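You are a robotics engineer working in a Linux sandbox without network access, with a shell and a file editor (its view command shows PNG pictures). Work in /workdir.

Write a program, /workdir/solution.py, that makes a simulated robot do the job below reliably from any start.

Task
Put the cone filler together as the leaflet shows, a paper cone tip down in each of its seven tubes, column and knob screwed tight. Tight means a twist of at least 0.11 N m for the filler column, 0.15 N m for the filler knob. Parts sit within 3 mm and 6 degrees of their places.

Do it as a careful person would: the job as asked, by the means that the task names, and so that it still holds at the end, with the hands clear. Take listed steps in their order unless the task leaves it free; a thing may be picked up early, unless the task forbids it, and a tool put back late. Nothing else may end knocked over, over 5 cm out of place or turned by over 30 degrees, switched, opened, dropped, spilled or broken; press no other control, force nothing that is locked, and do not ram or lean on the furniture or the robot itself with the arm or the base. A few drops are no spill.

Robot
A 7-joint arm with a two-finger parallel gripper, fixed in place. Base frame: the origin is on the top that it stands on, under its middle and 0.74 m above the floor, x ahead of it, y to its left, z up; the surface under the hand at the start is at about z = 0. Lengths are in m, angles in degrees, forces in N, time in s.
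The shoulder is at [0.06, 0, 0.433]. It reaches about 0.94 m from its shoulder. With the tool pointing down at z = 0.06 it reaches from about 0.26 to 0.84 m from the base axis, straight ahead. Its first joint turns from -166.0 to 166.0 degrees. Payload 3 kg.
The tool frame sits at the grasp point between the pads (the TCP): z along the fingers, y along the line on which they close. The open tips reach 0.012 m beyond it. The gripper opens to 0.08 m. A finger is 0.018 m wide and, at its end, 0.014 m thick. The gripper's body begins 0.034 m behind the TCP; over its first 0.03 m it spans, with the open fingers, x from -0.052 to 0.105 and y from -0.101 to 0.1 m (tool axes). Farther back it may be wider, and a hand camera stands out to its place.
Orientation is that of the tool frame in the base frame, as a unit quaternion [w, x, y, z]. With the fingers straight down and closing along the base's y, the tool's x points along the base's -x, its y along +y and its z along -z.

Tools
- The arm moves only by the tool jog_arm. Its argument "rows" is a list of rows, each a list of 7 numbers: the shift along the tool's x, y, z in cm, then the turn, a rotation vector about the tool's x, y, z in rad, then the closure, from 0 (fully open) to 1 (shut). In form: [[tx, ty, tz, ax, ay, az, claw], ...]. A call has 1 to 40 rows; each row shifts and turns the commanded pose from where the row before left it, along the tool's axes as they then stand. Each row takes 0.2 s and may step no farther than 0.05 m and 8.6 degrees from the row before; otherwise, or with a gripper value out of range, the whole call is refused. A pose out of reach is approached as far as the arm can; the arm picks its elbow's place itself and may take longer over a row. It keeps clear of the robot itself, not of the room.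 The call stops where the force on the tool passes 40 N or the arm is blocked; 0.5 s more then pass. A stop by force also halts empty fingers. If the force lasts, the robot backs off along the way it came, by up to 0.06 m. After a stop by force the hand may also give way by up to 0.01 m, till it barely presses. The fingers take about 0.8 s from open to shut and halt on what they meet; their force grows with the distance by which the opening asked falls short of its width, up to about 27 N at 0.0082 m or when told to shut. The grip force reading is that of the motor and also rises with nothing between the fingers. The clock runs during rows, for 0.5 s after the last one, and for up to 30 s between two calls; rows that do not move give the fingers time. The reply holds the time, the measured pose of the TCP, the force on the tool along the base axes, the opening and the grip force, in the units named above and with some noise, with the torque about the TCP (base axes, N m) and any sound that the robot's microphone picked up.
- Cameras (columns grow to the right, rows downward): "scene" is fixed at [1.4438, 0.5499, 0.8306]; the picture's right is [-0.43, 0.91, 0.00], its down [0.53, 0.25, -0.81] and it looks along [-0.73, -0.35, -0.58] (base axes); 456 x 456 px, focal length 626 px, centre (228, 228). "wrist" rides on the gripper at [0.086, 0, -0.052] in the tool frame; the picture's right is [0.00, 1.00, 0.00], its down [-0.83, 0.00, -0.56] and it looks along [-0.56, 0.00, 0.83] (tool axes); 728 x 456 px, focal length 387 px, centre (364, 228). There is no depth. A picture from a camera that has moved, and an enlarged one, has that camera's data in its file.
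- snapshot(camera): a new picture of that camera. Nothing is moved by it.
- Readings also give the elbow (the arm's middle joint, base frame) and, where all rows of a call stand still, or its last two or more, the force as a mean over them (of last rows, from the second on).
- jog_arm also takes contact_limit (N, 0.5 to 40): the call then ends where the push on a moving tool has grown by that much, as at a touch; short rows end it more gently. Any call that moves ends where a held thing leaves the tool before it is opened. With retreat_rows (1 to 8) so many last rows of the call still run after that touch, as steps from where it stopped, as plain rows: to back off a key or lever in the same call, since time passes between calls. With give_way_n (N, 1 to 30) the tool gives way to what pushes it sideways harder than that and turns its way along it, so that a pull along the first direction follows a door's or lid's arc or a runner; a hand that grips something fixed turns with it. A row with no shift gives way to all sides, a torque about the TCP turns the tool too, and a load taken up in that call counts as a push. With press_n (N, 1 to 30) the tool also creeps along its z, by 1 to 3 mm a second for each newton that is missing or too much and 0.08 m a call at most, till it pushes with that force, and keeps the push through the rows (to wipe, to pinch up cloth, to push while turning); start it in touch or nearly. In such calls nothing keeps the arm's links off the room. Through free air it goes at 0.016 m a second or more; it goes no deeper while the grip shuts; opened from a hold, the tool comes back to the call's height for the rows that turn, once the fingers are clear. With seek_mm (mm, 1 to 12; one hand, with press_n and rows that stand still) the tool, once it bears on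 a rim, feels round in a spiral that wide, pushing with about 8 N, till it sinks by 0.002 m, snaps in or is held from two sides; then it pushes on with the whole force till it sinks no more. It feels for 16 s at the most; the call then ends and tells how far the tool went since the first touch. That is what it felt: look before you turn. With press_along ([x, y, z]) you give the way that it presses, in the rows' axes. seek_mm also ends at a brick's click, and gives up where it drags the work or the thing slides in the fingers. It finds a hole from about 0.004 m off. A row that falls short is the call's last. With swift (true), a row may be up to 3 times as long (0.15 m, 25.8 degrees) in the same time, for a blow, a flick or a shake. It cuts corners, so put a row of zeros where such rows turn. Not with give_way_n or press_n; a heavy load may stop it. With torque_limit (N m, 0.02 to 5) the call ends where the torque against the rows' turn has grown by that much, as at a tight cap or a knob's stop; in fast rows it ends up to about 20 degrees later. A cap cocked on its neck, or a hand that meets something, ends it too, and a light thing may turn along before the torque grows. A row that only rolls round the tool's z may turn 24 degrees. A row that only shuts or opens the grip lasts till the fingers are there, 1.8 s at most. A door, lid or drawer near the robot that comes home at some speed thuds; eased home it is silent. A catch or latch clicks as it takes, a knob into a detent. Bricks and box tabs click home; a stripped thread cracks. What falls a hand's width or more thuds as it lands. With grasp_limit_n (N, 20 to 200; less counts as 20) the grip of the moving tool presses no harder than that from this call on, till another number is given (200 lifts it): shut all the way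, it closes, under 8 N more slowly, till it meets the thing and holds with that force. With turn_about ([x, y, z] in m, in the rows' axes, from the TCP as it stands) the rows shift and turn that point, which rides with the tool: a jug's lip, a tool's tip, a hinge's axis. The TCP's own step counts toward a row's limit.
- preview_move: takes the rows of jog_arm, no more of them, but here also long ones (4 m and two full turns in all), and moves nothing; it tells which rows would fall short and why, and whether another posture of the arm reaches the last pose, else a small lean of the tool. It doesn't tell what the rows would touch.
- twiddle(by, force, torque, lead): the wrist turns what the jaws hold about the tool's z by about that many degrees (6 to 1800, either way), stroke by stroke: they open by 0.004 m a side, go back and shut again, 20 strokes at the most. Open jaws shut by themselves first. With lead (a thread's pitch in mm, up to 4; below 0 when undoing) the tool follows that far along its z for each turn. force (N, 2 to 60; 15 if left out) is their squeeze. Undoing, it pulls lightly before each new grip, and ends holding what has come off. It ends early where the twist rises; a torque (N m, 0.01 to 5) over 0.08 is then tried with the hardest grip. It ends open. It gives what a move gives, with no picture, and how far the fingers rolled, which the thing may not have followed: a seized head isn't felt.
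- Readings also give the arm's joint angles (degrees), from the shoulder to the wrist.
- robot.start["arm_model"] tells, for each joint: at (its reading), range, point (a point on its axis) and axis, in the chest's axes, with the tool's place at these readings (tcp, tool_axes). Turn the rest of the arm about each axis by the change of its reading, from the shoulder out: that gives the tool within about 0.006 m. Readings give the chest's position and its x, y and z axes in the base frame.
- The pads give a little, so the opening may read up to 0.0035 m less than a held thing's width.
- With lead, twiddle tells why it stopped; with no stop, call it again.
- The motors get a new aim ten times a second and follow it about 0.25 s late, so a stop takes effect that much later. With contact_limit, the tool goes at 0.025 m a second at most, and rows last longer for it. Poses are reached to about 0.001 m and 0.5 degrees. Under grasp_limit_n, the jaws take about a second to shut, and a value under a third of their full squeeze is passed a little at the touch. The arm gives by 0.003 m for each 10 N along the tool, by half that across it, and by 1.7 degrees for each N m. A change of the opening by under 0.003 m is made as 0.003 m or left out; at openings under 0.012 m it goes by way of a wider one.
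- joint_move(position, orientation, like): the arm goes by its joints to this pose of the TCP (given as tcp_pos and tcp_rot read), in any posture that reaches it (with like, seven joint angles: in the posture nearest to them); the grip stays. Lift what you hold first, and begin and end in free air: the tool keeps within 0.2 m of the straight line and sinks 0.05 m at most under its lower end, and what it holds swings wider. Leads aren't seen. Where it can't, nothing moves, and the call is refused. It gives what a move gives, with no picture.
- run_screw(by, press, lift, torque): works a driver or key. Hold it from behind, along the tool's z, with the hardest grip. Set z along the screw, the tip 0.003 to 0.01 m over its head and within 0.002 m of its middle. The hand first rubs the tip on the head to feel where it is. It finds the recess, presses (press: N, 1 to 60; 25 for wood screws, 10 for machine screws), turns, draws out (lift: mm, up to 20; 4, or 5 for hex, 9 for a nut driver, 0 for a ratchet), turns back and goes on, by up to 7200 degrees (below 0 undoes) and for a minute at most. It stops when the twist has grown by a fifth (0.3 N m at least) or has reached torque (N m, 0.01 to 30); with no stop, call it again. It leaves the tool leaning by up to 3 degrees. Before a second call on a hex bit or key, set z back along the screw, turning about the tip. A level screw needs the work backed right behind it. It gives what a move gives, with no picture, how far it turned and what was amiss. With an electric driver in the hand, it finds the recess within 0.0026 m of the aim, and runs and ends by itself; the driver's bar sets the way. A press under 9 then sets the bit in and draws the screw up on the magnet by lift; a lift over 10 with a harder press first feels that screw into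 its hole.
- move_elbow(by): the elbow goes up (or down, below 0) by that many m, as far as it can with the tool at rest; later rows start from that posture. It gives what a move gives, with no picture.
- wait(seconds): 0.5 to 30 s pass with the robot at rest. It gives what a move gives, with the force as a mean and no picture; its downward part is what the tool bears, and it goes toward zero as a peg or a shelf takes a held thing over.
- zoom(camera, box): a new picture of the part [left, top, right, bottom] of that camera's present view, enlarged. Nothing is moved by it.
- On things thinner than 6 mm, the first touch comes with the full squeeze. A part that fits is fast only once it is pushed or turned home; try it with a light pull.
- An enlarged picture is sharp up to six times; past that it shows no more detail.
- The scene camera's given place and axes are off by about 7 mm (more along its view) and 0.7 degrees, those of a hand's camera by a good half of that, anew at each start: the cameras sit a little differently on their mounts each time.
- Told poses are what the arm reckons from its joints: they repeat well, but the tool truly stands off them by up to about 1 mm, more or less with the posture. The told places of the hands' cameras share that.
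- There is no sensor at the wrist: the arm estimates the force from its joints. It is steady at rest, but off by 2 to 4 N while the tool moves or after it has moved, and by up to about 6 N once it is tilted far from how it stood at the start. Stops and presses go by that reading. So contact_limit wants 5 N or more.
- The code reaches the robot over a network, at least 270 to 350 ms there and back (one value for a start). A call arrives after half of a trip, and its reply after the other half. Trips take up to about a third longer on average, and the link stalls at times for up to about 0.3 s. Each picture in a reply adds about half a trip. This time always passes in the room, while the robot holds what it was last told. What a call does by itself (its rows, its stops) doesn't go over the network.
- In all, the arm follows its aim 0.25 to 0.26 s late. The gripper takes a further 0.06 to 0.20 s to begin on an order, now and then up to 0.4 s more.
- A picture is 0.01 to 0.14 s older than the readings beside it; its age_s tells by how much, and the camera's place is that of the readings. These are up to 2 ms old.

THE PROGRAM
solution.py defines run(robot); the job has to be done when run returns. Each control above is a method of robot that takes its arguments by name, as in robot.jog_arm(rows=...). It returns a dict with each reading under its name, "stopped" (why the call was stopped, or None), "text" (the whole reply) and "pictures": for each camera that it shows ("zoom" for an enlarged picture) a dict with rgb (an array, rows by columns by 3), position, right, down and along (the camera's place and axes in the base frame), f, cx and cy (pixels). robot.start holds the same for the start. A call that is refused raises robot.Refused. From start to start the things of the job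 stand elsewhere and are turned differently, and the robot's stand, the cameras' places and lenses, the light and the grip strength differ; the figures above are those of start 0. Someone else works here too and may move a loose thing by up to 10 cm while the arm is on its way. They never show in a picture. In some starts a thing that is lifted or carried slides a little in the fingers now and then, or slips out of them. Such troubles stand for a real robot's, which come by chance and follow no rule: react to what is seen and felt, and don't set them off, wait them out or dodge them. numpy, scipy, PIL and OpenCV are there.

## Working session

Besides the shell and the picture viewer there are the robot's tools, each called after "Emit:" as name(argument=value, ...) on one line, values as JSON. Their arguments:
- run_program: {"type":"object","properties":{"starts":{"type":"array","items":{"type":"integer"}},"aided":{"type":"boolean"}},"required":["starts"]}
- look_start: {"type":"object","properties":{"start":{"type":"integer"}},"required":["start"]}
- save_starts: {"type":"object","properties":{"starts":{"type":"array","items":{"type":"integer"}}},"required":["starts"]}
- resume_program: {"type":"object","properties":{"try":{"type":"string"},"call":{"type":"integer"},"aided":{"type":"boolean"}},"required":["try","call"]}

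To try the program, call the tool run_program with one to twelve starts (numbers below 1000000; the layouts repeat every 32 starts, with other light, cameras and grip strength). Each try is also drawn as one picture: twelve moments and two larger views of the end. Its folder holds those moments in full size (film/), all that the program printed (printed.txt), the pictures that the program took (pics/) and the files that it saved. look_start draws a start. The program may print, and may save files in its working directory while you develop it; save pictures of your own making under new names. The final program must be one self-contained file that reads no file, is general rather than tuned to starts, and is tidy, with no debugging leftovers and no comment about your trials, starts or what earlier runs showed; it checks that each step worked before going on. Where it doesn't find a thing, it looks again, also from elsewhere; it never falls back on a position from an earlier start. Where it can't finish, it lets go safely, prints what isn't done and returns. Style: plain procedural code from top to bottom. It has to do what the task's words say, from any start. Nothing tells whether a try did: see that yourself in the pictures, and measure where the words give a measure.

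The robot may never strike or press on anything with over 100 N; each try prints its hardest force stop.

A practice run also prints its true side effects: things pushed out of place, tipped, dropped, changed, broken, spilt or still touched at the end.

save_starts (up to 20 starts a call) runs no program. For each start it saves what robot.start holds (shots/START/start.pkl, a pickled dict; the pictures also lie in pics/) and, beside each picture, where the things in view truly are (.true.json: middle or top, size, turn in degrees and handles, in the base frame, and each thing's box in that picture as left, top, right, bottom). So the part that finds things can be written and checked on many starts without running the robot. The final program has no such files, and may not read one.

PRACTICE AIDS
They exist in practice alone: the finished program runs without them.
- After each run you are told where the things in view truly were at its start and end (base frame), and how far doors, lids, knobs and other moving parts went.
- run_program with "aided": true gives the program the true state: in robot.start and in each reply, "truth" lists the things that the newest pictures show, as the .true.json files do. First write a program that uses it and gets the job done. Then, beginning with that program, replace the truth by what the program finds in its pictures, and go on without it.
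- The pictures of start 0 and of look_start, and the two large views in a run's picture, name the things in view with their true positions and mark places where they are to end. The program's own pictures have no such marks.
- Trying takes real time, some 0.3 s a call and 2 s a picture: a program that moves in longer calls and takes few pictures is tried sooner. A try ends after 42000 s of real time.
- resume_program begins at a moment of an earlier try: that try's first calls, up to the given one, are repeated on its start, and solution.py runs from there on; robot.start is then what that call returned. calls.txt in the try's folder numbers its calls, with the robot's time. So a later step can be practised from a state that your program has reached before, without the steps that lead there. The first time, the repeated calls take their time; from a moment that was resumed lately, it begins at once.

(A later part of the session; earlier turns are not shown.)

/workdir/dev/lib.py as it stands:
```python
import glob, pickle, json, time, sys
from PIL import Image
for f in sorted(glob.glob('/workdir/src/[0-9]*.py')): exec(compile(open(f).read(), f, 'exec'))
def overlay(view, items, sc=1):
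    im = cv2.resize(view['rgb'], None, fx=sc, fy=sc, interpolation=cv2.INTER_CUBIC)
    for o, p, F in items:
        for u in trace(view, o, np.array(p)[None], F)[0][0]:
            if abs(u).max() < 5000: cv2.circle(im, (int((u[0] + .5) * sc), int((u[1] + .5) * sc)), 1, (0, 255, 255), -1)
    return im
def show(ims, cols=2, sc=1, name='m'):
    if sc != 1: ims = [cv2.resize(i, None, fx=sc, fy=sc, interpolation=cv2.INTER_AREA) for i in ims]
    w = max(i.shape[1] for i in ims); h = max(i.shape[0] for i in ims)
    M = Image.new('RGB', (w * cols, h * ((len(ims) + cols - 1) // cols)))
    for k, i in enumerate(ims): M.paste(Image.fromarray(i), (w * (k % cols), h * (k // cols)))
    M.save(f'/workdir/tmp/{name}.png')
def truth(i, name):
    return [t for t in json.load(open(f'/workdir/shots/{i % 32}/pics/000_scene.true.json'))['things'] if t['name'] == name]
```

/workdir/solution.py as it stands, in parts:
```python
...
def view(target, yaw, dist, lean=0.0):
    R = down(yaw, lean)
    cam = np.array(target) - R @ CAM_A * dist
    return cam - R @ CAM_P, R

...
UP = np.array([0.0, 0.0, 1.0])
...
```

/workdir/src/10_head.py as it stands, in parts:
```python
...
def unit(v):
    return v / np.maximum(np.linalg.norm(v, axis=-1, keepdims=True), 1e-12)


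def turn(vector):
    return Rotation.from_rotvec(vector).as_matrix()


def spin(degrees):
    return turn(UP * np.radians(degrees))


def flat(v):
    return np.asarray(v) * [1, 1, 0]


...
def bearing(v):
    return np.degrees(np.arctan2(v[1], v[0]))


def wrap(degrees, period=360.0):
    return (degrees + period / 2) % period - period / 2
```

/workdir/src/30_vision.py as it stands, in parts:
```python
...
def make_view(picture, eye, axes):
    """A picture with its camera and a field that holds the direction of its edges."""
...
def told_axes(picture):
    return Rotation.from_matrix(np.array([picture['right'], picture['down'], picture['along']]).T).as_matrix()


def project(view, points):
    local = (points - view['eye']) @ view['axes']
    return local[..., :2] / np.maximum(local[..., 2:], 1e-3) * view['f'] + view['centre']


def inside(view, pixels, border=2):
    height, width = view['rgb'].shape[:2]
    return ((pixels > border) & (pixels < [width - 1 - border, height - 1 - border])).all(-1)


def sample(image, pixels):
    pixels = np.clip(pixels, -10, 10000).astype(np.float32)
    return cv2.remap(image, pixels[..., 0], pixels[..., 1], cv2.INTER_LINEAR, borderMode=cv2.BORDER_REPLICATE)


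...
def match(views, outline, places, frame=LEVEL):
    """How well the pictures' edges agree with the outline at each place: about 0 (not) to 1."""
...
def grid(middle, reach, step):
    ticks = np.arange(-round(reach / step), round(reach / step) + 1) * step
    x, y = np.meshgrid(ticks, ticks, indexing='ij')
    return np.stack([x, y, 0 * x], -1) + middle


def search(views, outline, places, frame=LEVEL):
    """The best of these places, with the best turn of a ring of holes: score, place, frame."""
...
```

```bash
cd /workdir/src; cat > 40_arm.py <<'E'

# ---------------------------------------------------------------- the arm
# A stance is [x, y, z, heading, lean]: the hand camera faces the heading, and a lean turns the
# hand about the jaws' line so that the camera rises.

SHOULDER = np.array([0.06, 0.0, 0.433])
UPPER_ARM, ELBOW, FOREARM, WRIST, HAND = 0.316, 0.0825, 0.384, 0.088, 0.207
JOINT_RANGE = np.array([[-164, 164], [-99, 99], [-164, 164], [6, 174], [-164, 164], [-33, 179], [-209, 119]])
CAMERA_PLACE = np.array([0.086, 0.0, -0.052])
CAMERA_AXES = turn([0, np.radians(-34.25), 0]) @ spin(90)
CRUISE_HEIGHT = 0.28


def tip(degrees):
    return turn([0, np.radians(degrees), 0])


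def tool_axes(stance):
    return spin(stance[3]) @ tip(180 + stance[4])


def stance_of(place, axes):
    return np.array([*place, bearing(axes[:, 1]) - 90, np.degrees(np.arctan2(axes[2, 0], -axes[2, 2]))])


def forward(q):
    """The tool's place and axes at these joint angles."""
    upper = spin(q[0]) @ tip(q[1]) @ spin(q[2])
    fore = upper @ tip(q[3])
    hand = fore @ spin(q[4]) @ tip(q[5])
    place = SHOULDER + upper @ [ELBOW, 0, UPPER_ARM] + fore @ [-ELBOW, 0, FOREARM] + hand @ [-WRIST, 0, HAND]
    return place, hand @ spin(q[6])


def postures(stance):
    """The joint angles that reach a stance, and how awkward each set of them is."""
    def dot(a, b):
        return (a * b).sum(-1)

    def angle(axis, a, b):
        return np.arctan2(dot(axis, np.cross(a, b)), dot(a, b))

    x, y, z = tool_axes(stance).T
    q7, bend, side = (a.ravel() for a in np.meshgrid(np.radians(np.arange(-204, 115, 3)), [-1, 1], [-1, 1]))
    offset = np.outer(np.sin(q7), y) - np.outer(np.cos(q7), x)
    wrist = stance[:3] - HAND * z - WRIST * offset - SHOULDER
    first, second = np.hypot(UPPER_ARM, ELBOW), np.hypot(FOREARM, ELBOW)
    with np.errstate(invalid='ignore'):
        q4 = np.arccos((dot(wrist, wrist) - first ** 2 - second ** 2) / (2 * first * second))
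        q4 += np.arctan2(ELBOW, UPPER_ARM) + np.arctan2(ELBOW, FOREARM)
        along = UPPER_ARM * np.cos(q4) + ELBOW * np.sin(q4) + FOREARM
        q6 = np.arctan2(dot(wrist, offset), wrist @ z) + bend * np.arccos(along / np.hypot(wrist @ z, dot(wrist, offset)))
        fore = np.outer(np.cos(q6), z) + np.sin(q6)[:, None] * offset
        hinge = unit(np.cross(wrist, fore))
        upper = np.cos(q4)[:, None] * fore - np.sin(q4)[:, None] * np.cross(hinge, fore)
        q1 = np.arctan2(side * upper[:, 1], side * upper[:, 0])
        q3 = angle(upper, np.c_[-np.sin(q1), np.cos(q1), 0 * q1], hinge)
        q5 = angle(fore, hinge, np.cross(offset, z))
        q = np.degrees(np.c_[q1, side * np.arccos(upper[:, 2]), q3, q4, q5, q6, q7])
    room = np.minimum(q - JOINT_RANGE[:, 0], JOINT_RANGE[:, 1] - q)
    fine = (room > 1.5).all(1) & (gap(wrist, 0) > 0.15) & (upper[:, 2] > 0.02)
    strain = ((hinge[:, 2] / 0.5) ** 2 + (q[:, 2] / 90) ** 2 + (q[:, 4] / 90) ** 2 + np.exp(-room / 4).sum(1) * 3
              + np.exp((34 - q[:, 3]) / 6) + np.exp((0.17 - gap(wrist, 0)) / 0.015))
    return q[fine], strain[fine]


def least_strain(stance):
    return postures(stance)[1].min(initial=np.inf)


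def route(stances, start=None):
    """The smoothest run of postures through stances: its cost, and the joint angles."""
    layers = [postures(stance) for stance in stances]
    if start is not None:
        layers[0] = (np.array([start], float), np.zeros(1))
    if not all(len(q) for q, _ in layers):
        return np.inf, None
    cost, links = layers[0][1], []
    for (before, _), (after, strain) in zip(layers, layers[1:]):
        total = cost + (((after[:, None] - before) / 20) ** 2).sum(2)
        links.append(total.argmin(1))
        cost = total.min(1) + strain * (1 if after is layers[-1][0] else 0.15)
    chosen = [cost.argmin()]
    for link in links[::-1]:
        chosen.append(link[chosen[-1]])
    return cost.min(), np.array([q[k] for (q, _), k in zip(layers, chosen[::-1])])


def between(a, b):
    count = max(1, int(np.ceil(max(np.linalg.norm((b - a)[:3]) / 0.04, abs(b - a)[3:].max() / 15))))
    return list(np.linspace(a, b, count + 1)[1:])


def way_up(stance, height):
    """Stances that lead straight up, and toward easier reach only where the arm needs it."""
    path = [np.array(stance, float)]
    while path[-1][2] < height - 0.005:
        step = path[-1].copy()
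        step[2] = min(height, step[2] + 0.03)
        outward = flat(step[:3] - SHOULDER)
        allowed = max(4, least_strain(path[-1]) - 0.5)
        for _ in range(8):
            if least_strain(step) <= allowed:
                break
            step[:3] += 0.01 * unit(outward) * np.sign(0.5 - np.linalg.norm(outward))
        path.append(step)
    return path


def way_to(start, goal, height, joints):
    """Stances and joint angles from start up to a height, across, and down to the goal."""
    best = (np.inf, None, None)
    rise = way_up(start, height)
    near = start[3] + wrap(goal[3] - start[3])
    for heading in (near, near - np.copysign(360, near - start[3])):
        fall = way_up([*goal[:3], heading, goal[4]], height)[::-1]
        middle = (rise[-1] + fall[0]) / 2
        outward = flat(middle[:3] - SHOULDER)
        middle[:3] += unit(outward) * max(0, 0.42 - np.linalg.norm(outward))
        for across in (between(rise[-1], fall[0]), between(rise[-1], middle) + between(middle, fall[0])):
            path = rise + across + fall[1:]
            cost, q = route(path, joints)
            if cost < best[0]:
                best = (cost, path, q)
    return best[1:]

E
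cat > 50_motion.py <<'E'

# ---------------------------------------------------------------- moving
# The job's state is one dict: the robot, its last readings, its aim, and all that was found.

def take_readings(job, reply, aim=None):
    """Notes a reply. The aim is kept where the arm got there, else it is where the arm is."""
    w, x, y, z = reply['tcp_rot']
    job['reply'] = reply
    job['place'], job['axes'] = np.array(reply['tcp_pos'], float), Rotation.from_quat([x, y, z, w]).as_matrix()
    arrived = (aim is not None and not reply['stopped'] and np.linalg.norm(aim[0] - job['place']) < 0.003
               and Rotation.from_matrix(aim[1].T @ job['axes']).magnitude() < 0.03)
    job['aim'] = aim if arrived else (job['place'], job['axes'])
    return arrived


def move(job, place, axes=None, step=0.03, **options):
    """Goes straight to a pose; tells whether it got there."""
    start, start_axes = job['aim']
    axes = start_axes if axes is None else axes
    twist = Rotation.from_matrix(start_axes.T @ axes).as_rotvec()
    count = int(np.clip(np.ceil(max(np.linalg.norm(place - start) / step, np.linalg.norm(twist) / 0.13)), 1, 40))
    rows = [[*((start_axes @ turn(twist * k / count)).T @ (place - start) * 100 / count), *(twist / count), job['claw']]
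            for k in range(count)]
    return take_readings(job, job['robot'].jog_arm(rows=np.array(rows).tolist(), **options), (np.array(place), axes))


def set_jaws(job, opening, **options):
    """Drives the jaws to an opening; returns the one that they reached."""
    job['claw'] = float(np.clip(1 - opening / 0.08, 0, 1))
    take_readings(job, job['robot'].jog_arm(rows=[[0] * 6 + [job['claw']]], **options), job['aim'])
    return job['reply']['gripper_width']


def follow(job, path, joints):
    """Runs along a route by joint moves, each as long as stays close to it."""
    def stays_close(a, b):
        for k in range(a + 1, b):
            share = (k - a) / (b - a)
            place, axes = forward(joints[a] + share * (joints[b] - joints[a]))
            end = place + 0.1 * axes[:, 2]
            line = np.array([s[:3] + 0.1 * tool_axes(s)[:, 2] for s in np.linspace(path[k - 1], path[k + 1], 9)])
            if place[2] > CRUISE_HEIGHT - 0.01 and end[2] > line[:, 2].min() - 0.012:
                margin = 0.1
            else:
                margin = 0.01
            if np.linalg.norm(line - end, axis=1).min() > margin:
                return False
        return True

    at = 0
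    while at < len(path) - 1:
        to = next(k for k in range(len(path) - 1, at, -1) if stays_close(at, k))
        place, axes = path[to][:3], tool_axes(path[to])
        try:
            reply = job['robot'].joint_move(position=place.tolist(), like=joints[to].tolist(),
                                            orientation=np.roll(Rotation.from_matrix(axes).as_quat(), 1).tolist())
        except job['robot'].Refused:
            if not move(job, place, axes):
                return False
        else:
            if not take_readings(job, reply, (place, axes)):
                return False
        at = to
    return True


def travel(job, goal, height=CRUISE_HEIGHT):
    """Goes to a stance by way of a height; tells whether it got there."""
    if least_strain(goal) == np.inf:
        return False
    path, joints = way_to(stance_of(*job['aim']), goal, height, job['reply']['joint angles'])
    return path is not None and follow(job, path, joints)


def look(job, at=None, enlarge=1.0):
    """A hand camera view, enlarged about a point if one is given."""
    if at is None:
        picture = job['robot'].snapshot(camera='wrist')['pictures']['wrist']
    else:
        lens = job['robot'].start['pictures']['wrist']
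        half = np.array([lens['cx'], lens['cy']])
        eye, axes = camera_pose(job['place'], job['axes'], job['mount'])
        middle = project({'eye': eye, 'axes': axes, 'f': lens['f'], 'centre': half}, at)
        middle = np.clip(middle, half / enlarge, 2 * half - half / enlarge)
        box = np.r_[middle - half / enlarge, middle + half / enlarge]
        picture = job['robot'].zoom(camera='wrist', box=box.tolist())['pictures']['zoom']
    tool = (job['place'], told_axes(picture) @ CAMERA_AXES.T)
    return {**make_view(picture, *camera_pose(*tool, job['mount'])), 'tool': tool}


def camera_pose(place, axes, mount):
    """Where the hand camera is; mount is its shift and turn from the told seat."""
    return place + axes @ (CAMERA_PLACE + mount[:3]), axes @ turn(mount[3:]) @ CAMERA_AXES


def facing(target, heading, lean, distance):
    """The stance in which the hand camera has the target in its middle."""
    axes = tool_axes([0, 0, 0, heading, lean])
    return np.array([*(target - axes @ (CAMERA_AXES[:, 2] * distance + CAMERA_PLACE)), heading, lean])

E
cat > ../dev/dbg.py <<'E'

import pickle as _pk, time as _time
_N = [0]
def keep(view, name, **more):
    d = {k: view[k] for k in ('rgb', 'eye', 'axes', 'f', 'centre', 'tool') if k in view}
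    d.update(more)
    _pk.dump(d, open('%03d_%s.pkl' % (_N[0], name), 'wb')); _N[0] += 1
_take = take_readings
def take_readings(job, reply, aim=None):
    ok = _take(job, reply, aim)
    r = reply
    print('  t%.0f' % r['clock'], np.round(stance_of(job['place'], job['axes']) * [1000, 1000, 1000, 1, 1], 1).tolist(), 'q', np.round(r['joint angles']).astype(int).tolist(), 'F', r['contact_force'], 'w', r['gripper_width'], r['finger_force'], '' if ok else 'NOT', r['stopped'] or '', r.get('sound', ''))
    return ok
E
cat >> ../dev/lib.py <<'E'
def load(f, mount=None):
    d = pickle.load(open(f, 'rb'))
    eye, axes = (d['eye'], d['axes']) if mount is None else camera_pose(*d['tool'], mount)
    return {**d, **make_view({'rgb': d['rgb'], 'f': d['f'], 'cx': d['centre'][0] + .5, 'cy': d['centre'][1] + .5}, eye, axes)}
E
cat > ../dev/x4.py <<'E'
def run(robot):
    job = {'robot': robot, 'claw': 0.0, 'mount': np.zeros(6)}
    take_readings(job, robot.start)
    p=robot.start['pictures']['scene']; v=make_view(p,p['position'],told_axes(p))
    G=grid([0.06,0,0],0.75,0.003); px=project(v,G+UP*.022); c=sample(v['rgb'],px).astype(np.float32)+4
    y=((c[...,2]<0.68*c[...,1])&(c[...,1]>0.68*c[...,0])&(c[...,1]<1.05*c[...,0])&inside(v,px)).astype(np.float32)
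    k=(gap(grid([0,0,0],.07,.003),0)<.07).astype(np.float32); fr=cv2.filter2D(y,-1,k/k.sum())
    P=G[fr>0.5]; rim=match([v],OUTLINE['base'][:40],P); P=P[np.argsort(-rim)[:300]]
    sc,b,F=search([v],OUTLINE['base'],P)
    out = unit(flat(b - SHOULDER)); side = np.cross(UP, out); h = bearing(out)
    for a, c, hd, lean in [(0.2, 0.08, 0, 15), (0.02, -0.08, 0, 28), (0.02, 0.1, 180, 34), (-0.12, -0.05, 180, 18)]:
        if travel(job, facing(b + a * out + c * side, h + hd, lean, 0.58), 0.33):
            keep(look(job), 'over', base=b)
    for hd, z, d in [(180, .125, 0), (90, .125, 0), (0, .125, 0), (-90, .125, 0), (-90, .23, 0.0), (0, .23, 0.0), (90, .23, 0.0), (180, .23, 0.0)]:
        if travel(job, np.array([b[0], b[1], z, h + hd, 0]), 0.12 if job['place'][2] < 0.25 else 0.28):
            keep(look(job, b + UP * .02, 1.0 if z < .2 else 1.7), 'cal', base=b)
    for w in (0.04, 0.02, 0.0):
        set_jaws(job, w)
        keep(look(job, job['place'], 2.0), 'jaws')
E
cd ..; cat src/[0-9]*.py dev/dbg.py dev/x4.py > solution.py; cd dev; python3 - <<'E'
from lib import *
print(CAMERA_AXES.round(3)); print(forward([35.8, 4.0, 0.1, 134.1, 0.0, 41.8, 35.9]))
np.set_printoptions(precision=3,suppress=True,linewidth=200)
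t=time.time()
s=np.array([.173,-.097,.135,140,0]); q,c=postures(s); print(q[c.argmin()],c.min())
path,j=way_to(s,np.array([.45,-.03,.2,100,0]),.28,q[c.argmin()]); print(time.time()-t)
if path: print(np.c_[path,j.round()])
E
```

```text
[[ 0.    -0.827 -0.563]
 [ 1.     0.     0.   ]
 [ 0.    -0.563  0.827]]
(array([0.47356427, 0.29938718, 0.30490984]), array([[-9.99999099e-01,  3.60457601e-06,  1.34248975e-03],
       [ 5.11097201e-06,  9.99999370e-01,  1.12208951e-03],
       [-1.34248486e-03,  1.12209536e-03, -9.99998469e-01]]))
[-19.703  11.053  -3.059 169.949 149.29    1.148  48.   ] 3.9618544420217465
0.06408333778381348
[[   0.173   -0.097    0.135  140.       0.     -20.      11.      -3.     170.     149.       1.      48.   ]
 [   0.188   -0.11     0.165  140.       0.     -69.       6.      40.     167.     152.      -9.      39.   ]
 [   0.211   -0.13     0.195  140.       0.    -113.       8.      83.     163.     152.     -18.      36.   ]
 [   0.272   -0.182    0.225  140.       0.    -162.      60.      97.     171.     -78.      62.    -132.   ]
 [   0.279   -0.188    0.255  140.       0.    -161.      70.     101.     169.     -75.      73.    -132.   ]
 [   0.279   -0.188    0.28   140.       0.    -160.      76.     106.     168.     -72.      80.    -132.   ]
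 [   0.308   -0.162    0.28   133.333    0.    -154.      68.     108.     167.     -68.      72.    -120.   ]
 [   0.336   -0.135    0.28   126.667    0.    -147.      61.     109.     166.     -65.      66.    -108.   ]
 [   0.365   -0.109    0.28   120.       0.    -138.      56.     108.     163.     -63.      63.     -96.   ]
 [   0.393   -0.083    0.28   113.333    0.    -132.      47.     109.     161.     -57.      55.     -87.   ]
 [   0.422   -0.056    0.28   106.667    0.    -123.      41.     107.     158.     -53.      51.     -78.   ]
 [   0.45    -0.03     0.28   100.       0.    -114.      36.     104.     153.     -50.      49.     -69.   ]
 [   0.45    -0.03     0.26   100.       0.    -110.      33.      99.     154.     -50.      44.     -69.   ]
 [   0.45    -0.03     0.23   100.       0.    -103.      28.      90.     154.     -50.      37.     -69.   ]
 [   0.45    -0.03     0.2    100.       0.     -89.      23.      75.     154.     -50.      29.     -69.   ]]
```

Emit:
run_program(starts=[0,1,2,4])

```text
start 0: the program ran to its end; ended at 49 s after 32 calls; force stops 0; side effects: none; picture: runs/007_start0/film.png
truly, at the start (base frame, m): filler base middle [0.488, 0.069, 0.017], turned 178.0 degrees; guide disc middle [0.732, 0.034, 0.011], turned 113.0 degrees; cone tube middle [0.822, 0.222, 0.059], turned -175.0 degrees; paper cone middle [0.339, 0.272, 0.061], turned -177.0 degrees; cone tube middle [0.78, 0.219, 0.059], turned -175.0 degrees; paper cone middle [0.297, 0.27, 0.061], turned -177.0 degrees; cone tube middle [0.738, 0.215, 0.059], turned -175.0 degrees; paper cone middle [0.255, 0.268, 0.061], turned -177.0 degrees; cone tube middle [0.696, 0.212, 0.059], turned -175.0 degrees; paper cone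 middle [0.213, 0.266, 0.061], turned -177.0 degrees; cone tube middle [0.805, 0.17, 0.059], turned -175.0 degrees; paper cone middle [0.32, 0.221, 0.061], turned -177.0 degrees; cone tube middle [0.763, 0.167, 0.059], turned -175.0 degrees; paper cone middle [0.278, 0.219, 0.061], turned -177.0 degrees; cone tube middle [0.721, 0.164, 0.059], turned -175.0 degrees; paper cone middle [0.236, 0.217, 0.061], turned -177.0 degrees
truly, at the end (base frame, m): filler base middle [0.488, 0.069, 0.017], turned 178.0 degrees; guide disc middle [0.732, 0.034, 0.011], turned 113.0 degrees; cone tube middle [0.822, 0.222, 0.059], turned -175.0 degrees; paper cone middle [0.339, 0.272, 0.061], turned -177.0 degrees; cone tube middle [0.78, 0.219, 0.059], turned -175.0 degrees; paper cone middle [0.297, 0.27, 0.061], turned -177.0 degrees; cone tube middle [0.738, 0.215, 0.059], turned -175.0 degrees; paper cone middle [0.255, 0.268, 0.061], turned -177.0 degrees; cone tube middle [0.696, 0.212, 0.059], turned -175.0 degrees; paper cone middle [0.213, 0.266, 0.061], turned -177.0 degrees; cone tube middle [0.805, 0.17, 0.059], turned -175.0 degrees; paper cone middle [0.32, 0.221, 0.061], turned -177.0 degrees; cone tube middle [0.763, 0.167, 0.059], turned -175.0 degrees; paper cone middle [0.278, 0.219, 0.061], turned -177.0 degrees; cone tube middle [0.721, 0.164, 0.059], turned -175.0 degrees; paper cone middle [0.236, 0.217, 0.061], turned -177.0 degrees
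  t0 [473.0, 298.9, 304.2, 0.1, -0.0] q [36, 4, 0, 134, 0, 42, 36] F [0.0, 0.0, 0.0] w 0.08 0.1 NOT  
  t3 [574.8, 183.6, 475.3, 11.0, 15.1] q [-31, 12, 55, 100, -7, 88, 14] F [-0.2, -0.5, -1.8] w 0.08 0.0   
  t5 [536.5, 12.9, 490.1, 11.1, 28.1] q [-29, 5, 34, 102, -5, 102, -6] F [2.0, -1.1, -2.1] w 0.08 0.1   
  t9 [495.0, 127.5, 489.2, -228.6, 32.1] q [-21, -32, 42, 140, -11, 53, -107] F [0.3, 1.1, -0.8] w 0.08 0.1   
  t12 [474.1, 184.2, 488.8, -168.8, 33.8] q [16, -34, 9, 154, -6, 26, -162] F [-1.5, -0.2, 0.0] w 0.08 0.1   
  t14 [500.1, 36.2, 481.1, -168.6, 18.0] q [9, -30, -5, 146, 0, 46, -187] F [-0.3, 1.8, -1.6] w 0.08 0.1   
  t16 [512.5, 90.2, 244.7, -168.7, -0.1] q [13, 5, -2, 145, 0, 30, -180] F [0.1, 1.3, -0.3] w 0.08 0.0   
  t18 [512.9, 89.7, 125.2, -168.7, -0.1] q [12, 24, 0, 142, 1, 13, -181] F [1.4, -1.5, -0.5] w 0.08 0.1   
  t22 [513.4, 90.4, 125.1, -259.0, -0.0] q [29, 26, -14, 141, 24, 15, -107] F [-0.5, -0.8, -0.6] w 0.08 0.1   
  t25 [512.8, 90.1, 125.5, 11.1, 0.0] q [39, 27, -22, 140, 35, 17, -25] F [0.1, 0.3, -0.1] w 0.08 0.1   
  t29 [513.0, 90.0, 125.0, -78.8, 0.1] q [37, 27, -20, 141, 33, 16, 66] F [0.0, 1.2, -1.1] w 0.08 0.1   
  t31 [512.7, 90.1, 230.3, -78.7, -0.0] q [41, 8, -29, 145, 8, 28, 84] F [1.0, 1.2, -1.4] w 0.08 0.1   
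  t35 [512.6, 89.7, 229.8, 11.1, -0.1] q [40, 8, -28, 145, 8, 28, -6] F [-0.1, 0.8, -0.7] w 0.08 0.1   
  t38 [512.7, 89.9, 230.0, -258.6, -0.2] q [39, 8, -27, 145, 8, 29, -96] F [1.4, -0.4, -2.6] w 0.08 0.2   
  t42 [513.0, 89.6, 229.5, -168.7, 0.0] q [37, 8, -25, 145, 7, 28, -185] F [1.1, -0.4, 0.0] w 0.08 0.0   
  t44 [512.9, 89.7, 229.4, -168.9, 0.0] q [37, 8, -25, 145, 7, 28, -185] F [1.2, -0.3, 0.0] w 0.0401 0.0   
  t46 [512.9, 89.7, 229.4, -168.9, 0.0] q [37, 8, -25, 145, 7, 28, -185] F [1.1, -0.3, 0.0] w 0.0199 0.1   
  t48 [512.9, 89.7, 229.4, -168.9, 0.0] q [37, 8, -25, 145, 7, 28, -185] F [1.2, -0.3, 0.0] w 0.0 20.8

start 1: the program ran to its end; ended at 52 s after 33 calls; force stops 0; side effects: none; picture: runs/007_start1/film.png
truly, at the start (base frame, m): filler base middle [0.07, -0.529, 0.017], turned 13.0 degrees; guide disc middle [-0.017, -0.754, 0.011], turned -25.0 degrees; cone tube middle [0.196, -0.81, 0.059], turned 98.0 degrees; paper cone middle [0.254, -0.393, 0.061], turned 92.0 degrees; cone tube middle [0.19, -0.768, 0.059], turned 98.0 degrees; paper cone middle [0.252, -0.351, 0.061], turned 92.0 degrees; cone tube middle [0.184, -0.726, 0.059], turned 98.0 degrees; paper cone middle [0.25, -0.309, 0.061], turned 92.0 degrees; cone tube middle [0.179, -0.685, 0.059], turned 98.0 degrees; paper cone middle [0.249, -0.267, 0.061], turned 92.0 degrees; cone tube middle [0.143, -0.796, 0.059], turned 98.0 degrees; paper cone middle [0.203, -0.374, 0.061], turned 92.0 degrees; cone tube middle [0.138, -0.754, 0.059], turned 98.0 degrees; paper cone middle [0.201, -0.332, 0.061], turned 92.0 degrees; cone tube middle [0.132, -0.712, 0.059], turned 98.0 degrees; paper cone middle [0.2, -0.29, 0.061], turned 92.0 degrees
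truly, at the end (base frame, m): filler base middle [0.07, -0.529, 0.017], turned 13.0 degrees; guide disc middle [-0.017, -0.754, 0.011], turned -25.0 degrees; cone tube middle [0.196, -0.81, 0.059], turned 98.0 degrees; paper cone middle [0.254, -0.393, 0.061], turned 92.0 degrees; cone tube middle [0.19, -0.768, 0.059], turned 98.0 degrees; paper cone middle [0.252, -0.351, 0.061], turned 92.0 degrees; cone tube middle [0.184, -0.726, 0.059], turned 98.0 degrees; paper cone middle [0.25, -0.309, 0.061], turned 92.0 degrees; cone tube middle [0.179, -0.685, 0.059], turned 98.0 degrees; paper cone middle [0.249, -0.267, 0.061], turned 92.0 degrees; cone tube middle [0.143, -0.796, 0.059], turned 98.0 degrees; paper cone middle [0.203, -0.374, 0.061], turned 92.0 degrees; cone tube middle [0.138, -0.754, 0.059], turned 98.0 degrees; paper cone middle [0.201, -0.332, 0.061], turned 92.0 degrees; cone tube middle [0.132, -0.712, 0.059], turned 98.0 degrees; paper cone middle [0.2, -0.29, 0.061], turned 92.0 degrees
  t0 [417.0, -316.9, 344.1, -0.0, -0.1] q [-42, -5, 0, 139, 0, 46, -42] F [0.0, 0.0, 0.0] w 0.08 0.1 NOT  
  t3 [160.1, -603.7, 475.1, -88.1, 15.3] q [-107, 23, 33, 82, -9, 93, 14] F [1.2, -0.7, -0.4] w 0.08 0.2   
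  t6 [-0.2, -539.0, 489.7, -88.0, 28.1] q [-115, 18, 24, 86, -8, 106, -3] F [0.6, 0.0, -2.0] w 0.08 0.1   
  t11 [147.5, -511.1, 488.9, 61.9, 32.9] q [-115, -23, 36, 139, -13, 35, -130] F [0.8, -0.2, -0.5] w 0.08 0.0   
  t13 [176.9, -505.1, 488.7, -267.8, 34.0] q [-92, -21, 16, 144, -3, 23, -166] F [1.0, 0.5, 0.4] w 0.08 0.0   
  t16 [26.9, -506.2, 480.7, -268.1, 17.8] q [-94, -18, 0, 136, 2, 44, -188] F [0.6, 0.6, -0.3] w 0.08 0.0   
  t19 [78.3, -528.0, 274.4, -268.1, 0.2] q [-136, 15, 48, 131, -17, 40, -168] F [-1.3, 0.1, 0.3] w 0.08 0.2   
  t20 [78.2, -528.3, 154.2, -268.1, 0.1] q [-114, 29, 23, 130, -25, 26, -162] F [-1.1, -1.2, 1.1] w 0.08 0.0   
  t22 [77.7, -527.5, 125.1, -268.1, 0.1] q [-109, 32, 18, 129, -25, 22, -162] F [-0.1, -1.2, 0.1] w 0.08 0.1   
  t25 [77.5, -527.7, 125.4, 1.7, -0.2] q [-89, 30, 1, 130, -1, 20, -89] F [-0.1, -0.7, -2.2] w 0.08 0.1   
  t28 [78.5, -528.0, 125.1, -88.4, 0.0] q [-69, 32, -16, 129, 23, 22, -16] F [-1.1, -0.4, -1.3] w 0.08 0.1   
  t32 [78.0, -527.6, 125.0, -177.9, -0.0] q [-65, 33, -20, 128, 28, 23, 70] F [-0.2, -0.9, 0.0] w 0.08 0.1   
  t34 [77.9, -527.9, 230.4, -177.9, -0.0] q [-61, 17, -26, 132, 14, 33, 80] F [1.3, -1.2, -1.5] w 0.08 0.1   
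  t38 [77.6, -527.8, 229.7, -88.1, -0.0] q [-63, 17, -24, 132, 13, 33, -9] F [1.3, 0.7, -0.4] w 0.08 0.0   
  t42 [77.6, -528.0, 229.4, 1.9, 0.2] q [-70, 16, -17, 132, 8, 33, -96] F [-0.2, 0.1, -0.2] w 0.08 0.0   
  t45 [77.7, -527.9, 229.4, -268.2, 0.2] q [-72, 16, -16, 132, 8, 33, -185] F [0.8, -0.2, -1.3] w 0.08 0.0   
  t47 [77.7, -527.9, 229.4, -267.7, 0.2] q [-72, 16, -16, 132, 8, 33, -186] F [0.9, 0.2, -0.5] w 0.0399 0.0   
  t50 [77.7, -527.9, 229.3, -267.7, 0.2] q [-72, 16, -16, 132, 8, 33, -186] F [1.0, 0.2, -0.5] w 0.0199 0.1   
  t52 [77.7, -527.8, 229.7, -267.7, 0.2] q [-72, 16, -16, 132, 8, 33, -186] F [1.6, 0.4, -0.7] w 0.0 26.8

start 2: the program ran to its end; ended at 52 s after 34 calls; force stops 0; side effects: none; picture: runs/007_start2/film.png
truly, at the start (base frame, m): filler base middle [0.267, -0.371, 0.017], turned -137.0 degrees; guide disc middle [0.455, -0.541, 0.011], turned -10.0 degrees; cone tube middle [0.581, -0.422, 0.059], turned 127.0 degrees; paper cone middle [0.328, -0.144, 0.061], turned 121.0 degrees; cone tube middle [0.556, -0.388, 0.059], turned 127.0 degrees; paper cone middle [0.306, -0.108, 0.061], turned 121.0 degrees; cone tube middle [0.531, -0.355, 0.059], turned 127.0 degrees; paper cone middle [0.284, -0.072, 0.061], turned 121.0 degrees; cone tube middle [0.505, -0.321, 0.059], turned 127.0 degrees; paper cone middle [0.262, -0.036, 0.061], turned 121.0 degrees; cone tube middle [0.529, -0.435, 0.059], turned 127.0 degrees; paper cone middle [0.274, -0.152, 0.061], turned 121.0 degrees; cone tube middle [0.503, -0.402, 0.059], turned 127.0 degrees; paper cone middle [0.252, -0.116, 0.061], turned 121.0 degrees; cone tube middle [0.478, -0.368, 0.059], turned 127.0 degrees; paper cone middle [0.231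, -0.08, 0.061], turned 121.0 degrees
truly, at the end (base frame, m): filler base middle [0.267, -0.371, 0.017], turned -137.0 degrees; guide disc middle [0.455, -0.541, 0.011], turned -10.0 degrees; cone tube middle [0.581, -0.422, 0.059], turned 127.0 degrees; paper cone middle [0.328, -0.144, 0.061], turned 121.0 degrees; cone tube middle [0.556, -0.388, 0.059], turned 127.0 degrees; paper cone middle [0.306, -0.108, 0.061], turned 121.0 degrees; cone tube middle [0.531, -0.355, 0.059], turned 127.0 degrees; paper cone middle [0.284, -0.072, 0.061], turned 121.0 degrees; cone tube middle [0.505, -0.321, 0.059], turned 127.0 degrees; paper cone middle [0.262, -0.036, 0.061], turned 121.0 degrees; cone tube middle [0.529, -0.435, 0.059], turned 127.0 degrees; paper cone middle [0.274, -0.152, 0.061], turned 121.0 degrees; cone tube middle [0.503, -0.402, 0.059], turned 127.0 degrees; paper cone middle [0.252, -0.116, 0.061], turned 121.0 degrees; cone tube middle [0.478, -0.368, 0.059], turned 127.0 degrees; paper cone middle [0.231, -0.08, 0.061], turned 121.0 degrees
  t0 [410.5, -341.3, 337.2, 0.1, -0.0] q [-43, -3, -1, 137, 0, 46, -44] F [0.0, 0.0, 0.0] w 0.08 0.0 NOT  
  t3 [375.0, -405.2, 475.0, -60.9, 14.8] q [19, 6, -74, 108, 7, 86, 4] F [1.4, -0.1, -1.5] w 0.08 0.0   
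  t6 [201.8, -421.0, 490.8, -61.2, 27.9] q [4, -6, -70, 110, -8, 101, -3] F [-0.1, -2.8, 0.3] w 0.08 0.1   
  t9 [249.0, -384.0, 489.7, -1.2, 29.9] q [-7, -17, -41, 122, -31, 94, -39] F [0.7, -1.2, -1.6] w 0.08 0.1   
  t11 [308.7, -337.5, 489.2, 74.1, 32.4] q [-18, -36, -22, 146, -49, 63, -90] F [1.4, -0.4, -1.1] w 0.08 0.1   
  t13 [345.2, -309.7, 488.6, -241.1, 33.9] q [-14, -46, -30, 155, -51, 42, -129] F [0.4, 0.4, 0.7] w 0.08 0.1   
  t16 [211.6, -378.4, 480.9, -241.2, 18.3] q [-31, -45, -34, 150, -30, 53, -164] F [1.9, -1.0, -0.9] w 0.08 0.2   
  t19 [266.8, -375.3, 245.1, -240.9, -0.2] q [-58, 0, -3, 151, 0, 29, -180] F [0.4, -2.4, 1.3] w 0.08 0.1   
  t20 [267.0, -375.4, 124.8, -240.9, -0.2] q [-62, 22, 1, 148, -1, 10, -180] F [1.8, -1.9, 0.3] w 0.08 0.0   
  t24 [266.3, -375.2, 125.0, 28.7, -0.2] q [-44, 23, -12, 148, 26, 12, -109] F [1.7, -1.5, 0.3] w 0.08 0.1   
  t27 [267.1, -375.0, 124.6, -61.1, 0.1] q [-34, 24, -20, 146, 37, 14, -27] F [-0.7, -0.9, -0.5] w 0.08 0.0   
  t31 [266.8, -374.9, 124.9, -151.4, 0.0] q [-25, 26, -27, 145, 46, 16, 57] F [-0.4, -2.7, -0.1] w 0.08 0.1   
  t33 [266.9, -375.3, 204.4, -151.2, -0.3] q [-25, 9, -34, 151, 12, 22, 81] F [2.3, -0.7, -2.4] w 0.08 0.0   
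  t34 [267.3, -375.1, 229.6, -151.2, -0.3] q [-23, 3, -37, 151, 4, 26, 87] F [0.1, -3.1, -2.1] w 0.08 0.0   
  t38 [266.9, -374.9, 229.6, -60.9, 0.0] q [-28, 3, -32, 151, 4, 26, -3] F [1.0, -1.2, -0.5] w 0.08 0.1   
  t42 [266.9, -375.3, 229.6, 28.9, -0.3] q [-33, 3, -28, 151, 4, 26, -93] F [2.7, -0.3, -0.6] w 0.08 0.0   
  t46 [267.0, -374.9, 229.5, -241.3, -0.1] q [-27, 3, -33, 151, 4, 26, -183] F [1.1, -0.7, -0.9] w 0.08 0.0   
  t48 [267.1, -374.9, 229.5, -240.9, -0.1] q [-27, 3, -33, 151, 4, 26, -184] F [1.8, -1.7, 0.4] w 0.04 0.1   
  t49 [267.1, -374.9, 229.4, -240.9, -0.1] q [-27, 3, -33, 151, 4, 26, -184] F [1.7, -1.7, 0.4] w 0.02 0.0   
  t51 [267.0, -375.0, 229.4, -240.9, -0.1] q [-27, 3, -33, 151, 4, 26, -184] F [1.7, -1.7, 0.4] w 0.0 16.1

start 4: the program ran to its end; ended at 50 s after 33 calls; force stops 0; side effects: none; picture: runs/007_start4/film.png
truly, at the start (base frame, m): filler base middle [0.275, 0.399, 0.017], turned 137.0 degrees; guide disc middle [0.487, 0.457, 0.011], turned 31.0 degrees; cone tube middle [0.434, 0.642, 0.059], turned -145.0 degrees; paper cone middle [0.089, 0.34, 0.061], turned -155.0 degrees; cone tube middle [0.4, 0.618, 0.059], turned -145.0 degrees; paper cone middle [0.051, 0.322, 0.061], turned -155.0 degrees; cone tube middle [0.365, 0.594, 0.059], turned -145.0 degrees; paper cone middle [0.013, 0.304, 0.061], turned -155.0 degrees; cone tube middle [0.331, 0.57, 0.059], turned -145.0 degrees; cone tube middle [0.445, 0.589, 0.059], turned -145.0 degrees; paper cone middle [0.092, 0.286, 0.061], turned -155.0 degrees; cone tube middle [0.411, 0.565, 0.059], turned -145.0 degrees; paper cone middle [0.054, 0.268, 0.061], turned -155.0 degrees; cone tube middle [0.376, 0.541, 0.059], turned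 -145.0 degrees; paper cone middle [0.016, 0.25, 0.061], turned -155.0 degrees; filling dish middle [0.21, 0.194, 0.013], turned -56.0 degrees
truly, at the end (base frame, m): filler base middle [0.275, 0.399, 0.017], turned 137.0 degrees; guide disc middle [0.487, 0.457, 0.011], turned 31.0 degrees; cone tube middle [0.434, 0.642, 0.059], turned -145.0 degrees; paper cone middle [0.089, 0.34, 0.061], turned -155.0 degrees; cone tube middle [0.4, 0.618, 0.059], turned -145.0 degrees; paper cone middle [0.051, 0.322, 0.061], turned -155.0 degrees; cone tube middle [0.365, 0.594, 0.059], turned -145.0 degrees; paper cone middle [0.013, 0.304, 0.061], turned -155.0 degrees; cone tube middle [0.331, 0.57, 0.059], turned -145.0 degrees; paper cone middle [-0.025, 0.286, 0.061], turned -155.0 degrees; cone tube middle [0.445, 0.589, 0.059], turned -145.0 degrees; paper cone middle [0.092, 0.286, 0.061], turned -155.0 degrees; cone tube middle [0.411, 0.565, 0.059], turned -145.0 degrees; paper cone middle [0.054, 0.268, 0.061], turned -155.0 degrees; cone tube middle [0.376, 0.541, 0.059], turned -145.0 degrees; paper cone middle [0.016, 0.25, 0.061], turned -155.0 degrees
  t0 [100.1, 440.1, 247.3, 0.0, 0.0] q [85, 2, 0, 149, 0, 30, 85] F [0.0, 0.0, 0.0] w 0.0799 0.0 NOT  
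  t2 [150.8, 460.2, 378.9, 20.1, 4.9] q [80, -8, -3, 136, 4, 56, 55] F [-0.6, -0.3, 0.9] w 0.0799 0.1   
  t4 [251.0, 500.4, 475.5, 60.4, 14.8] q [86, 6, -18, 103, 4, 87, 6] F [-1.1, 0.7, 0.8] w 0.0799 0.1   
  t7 [354.5, 362.0, 490.5, 60.7, 27.9] q [76, 2, -23, 105, -3, 101, -8] F [-1.0, -0.2, 0.0] w 0.0799 0.1   
  t12 [227.7, 408.8, 489.4, -164.5, 32.5] q [47, -33, 26, 146, -18, 46, -113] F [-0.6, 0.4, 0.3] w 0.0799 0.1   
  t14 [185.4, 424.8, 489.1, -119.3, 34.0] q [70, -36, 4, 156, -11, 27, -158] F [-1.6, 0.0, 0.2] w 0.0799 0.1   
  t16 [314.1, 347.9, 480.5, -119.6, 18.1] q [65, -33, -11, 148, -6, 46, -182] F [0.0, 0.6, 0.4] w 0.0799 0.1   
  t19 [282.0, 393.4, 244.3, -119.6, 0.1] q [62, 3, -1, 147, 0, 30, -180] F [-1.1, 0.9, 1.8] w 0.0799 0.0   
  t20 [282.4, 393.5, 124.8, -119.6, 0.1] q [58, 24, 2, 144, -5, 12, -176] F [-0.5, -0.4, 1.5] w 0.0799 0.1   
  t23 [281.8, 393.1, 125.0, -209.5, 0.2] q [75, 24, -11, 144, 18, 13, -103] F [-1.8, -0.8, 1.8] w 0.0799 0.1   
  t27 [282.0, 393.4, 125.0, 60.3, 0.0] q [85, 26, -19, 143, 32, 15, -24] F [-1.6, -0.8, 1.9] w 0.0799 0.0   
  t30 [282.5, 393.3, 125.0, -29.5, 0.1] q [89, 26, -22, 142, 37, 16, 63] F [-0.8, -0.6, 1.1] w 0.0799 0.0   
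  t33 [281.6, 392.7, 229.3, -29.4, 0.0] q [98, 7, -36, 147, 9, 28, 84] F [-1.4, -0.6, 0.4] w 0.0799 0.1   
  t36 [281.9, 392.8, 229.8, 60.7, -0.1] q [95, 7, -33, 147, 8, 28, -6] F [-1.0, -0.9, 1.6] w 0.0799 0.0   
  t40 [281.9, 392.6, 229.7, -209.5, 0.1] q [92, 6, -30, 147, 7, 28, -95] F [-0.5, -0.4, 1.8] w 0.0799 0.1   
  t44 [281.5, 392.6, 230.7, -119.2, 0.1] q [96, 7, -35, 147, 8, 28, -186] F [0.1, -0.5, 1.6] w 0.0799 0.0   
  t46 [281.5, 392.5, 230.5, -119.3, 0.1] q [96, 7, -35, 147, 8, 28, -186] F [0.1, -0.5, 1.6] w 0.04 0.0   
  t48 [281.5, 392.5, 230.5, -119.3, 0.1] q [96, 7, -35, 147, 8, 28, -186] F [0.0, -0.6, 1.6] w 0.02 0.0   
  t50 [282.0, 393.5, 230.4, -119.3, 0.1] q [96, 7, -35, 147, 8, 28, -186] F [0.3, -0.9, 0.3] w 0.0 27.4
```

```bash
cd /workdir/dev; python3 - <<'E'
s=open('dbg.py').read()
s=s.replace("_N = [0]\n","_N = [0]\ndef log(*a):\n    with open('log.txt', 'a') as f: print(*a, file=f)\n").replace("    print('  t%.0f'","    log('  t%.0f'")
open('dbg.py','w').write(s)
from lib import *
fs=[f for s in (0,2) for f in sorted(glob.glob(f'../runs/007_start{s}/*over.pkl'))]+sorted(glob.glob('../runs/007_start1/*jaws.pkl'))[:1]
show([load(f)['rgb'] for f in fs],3,0.85)
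E
```

```text
(no output)
```

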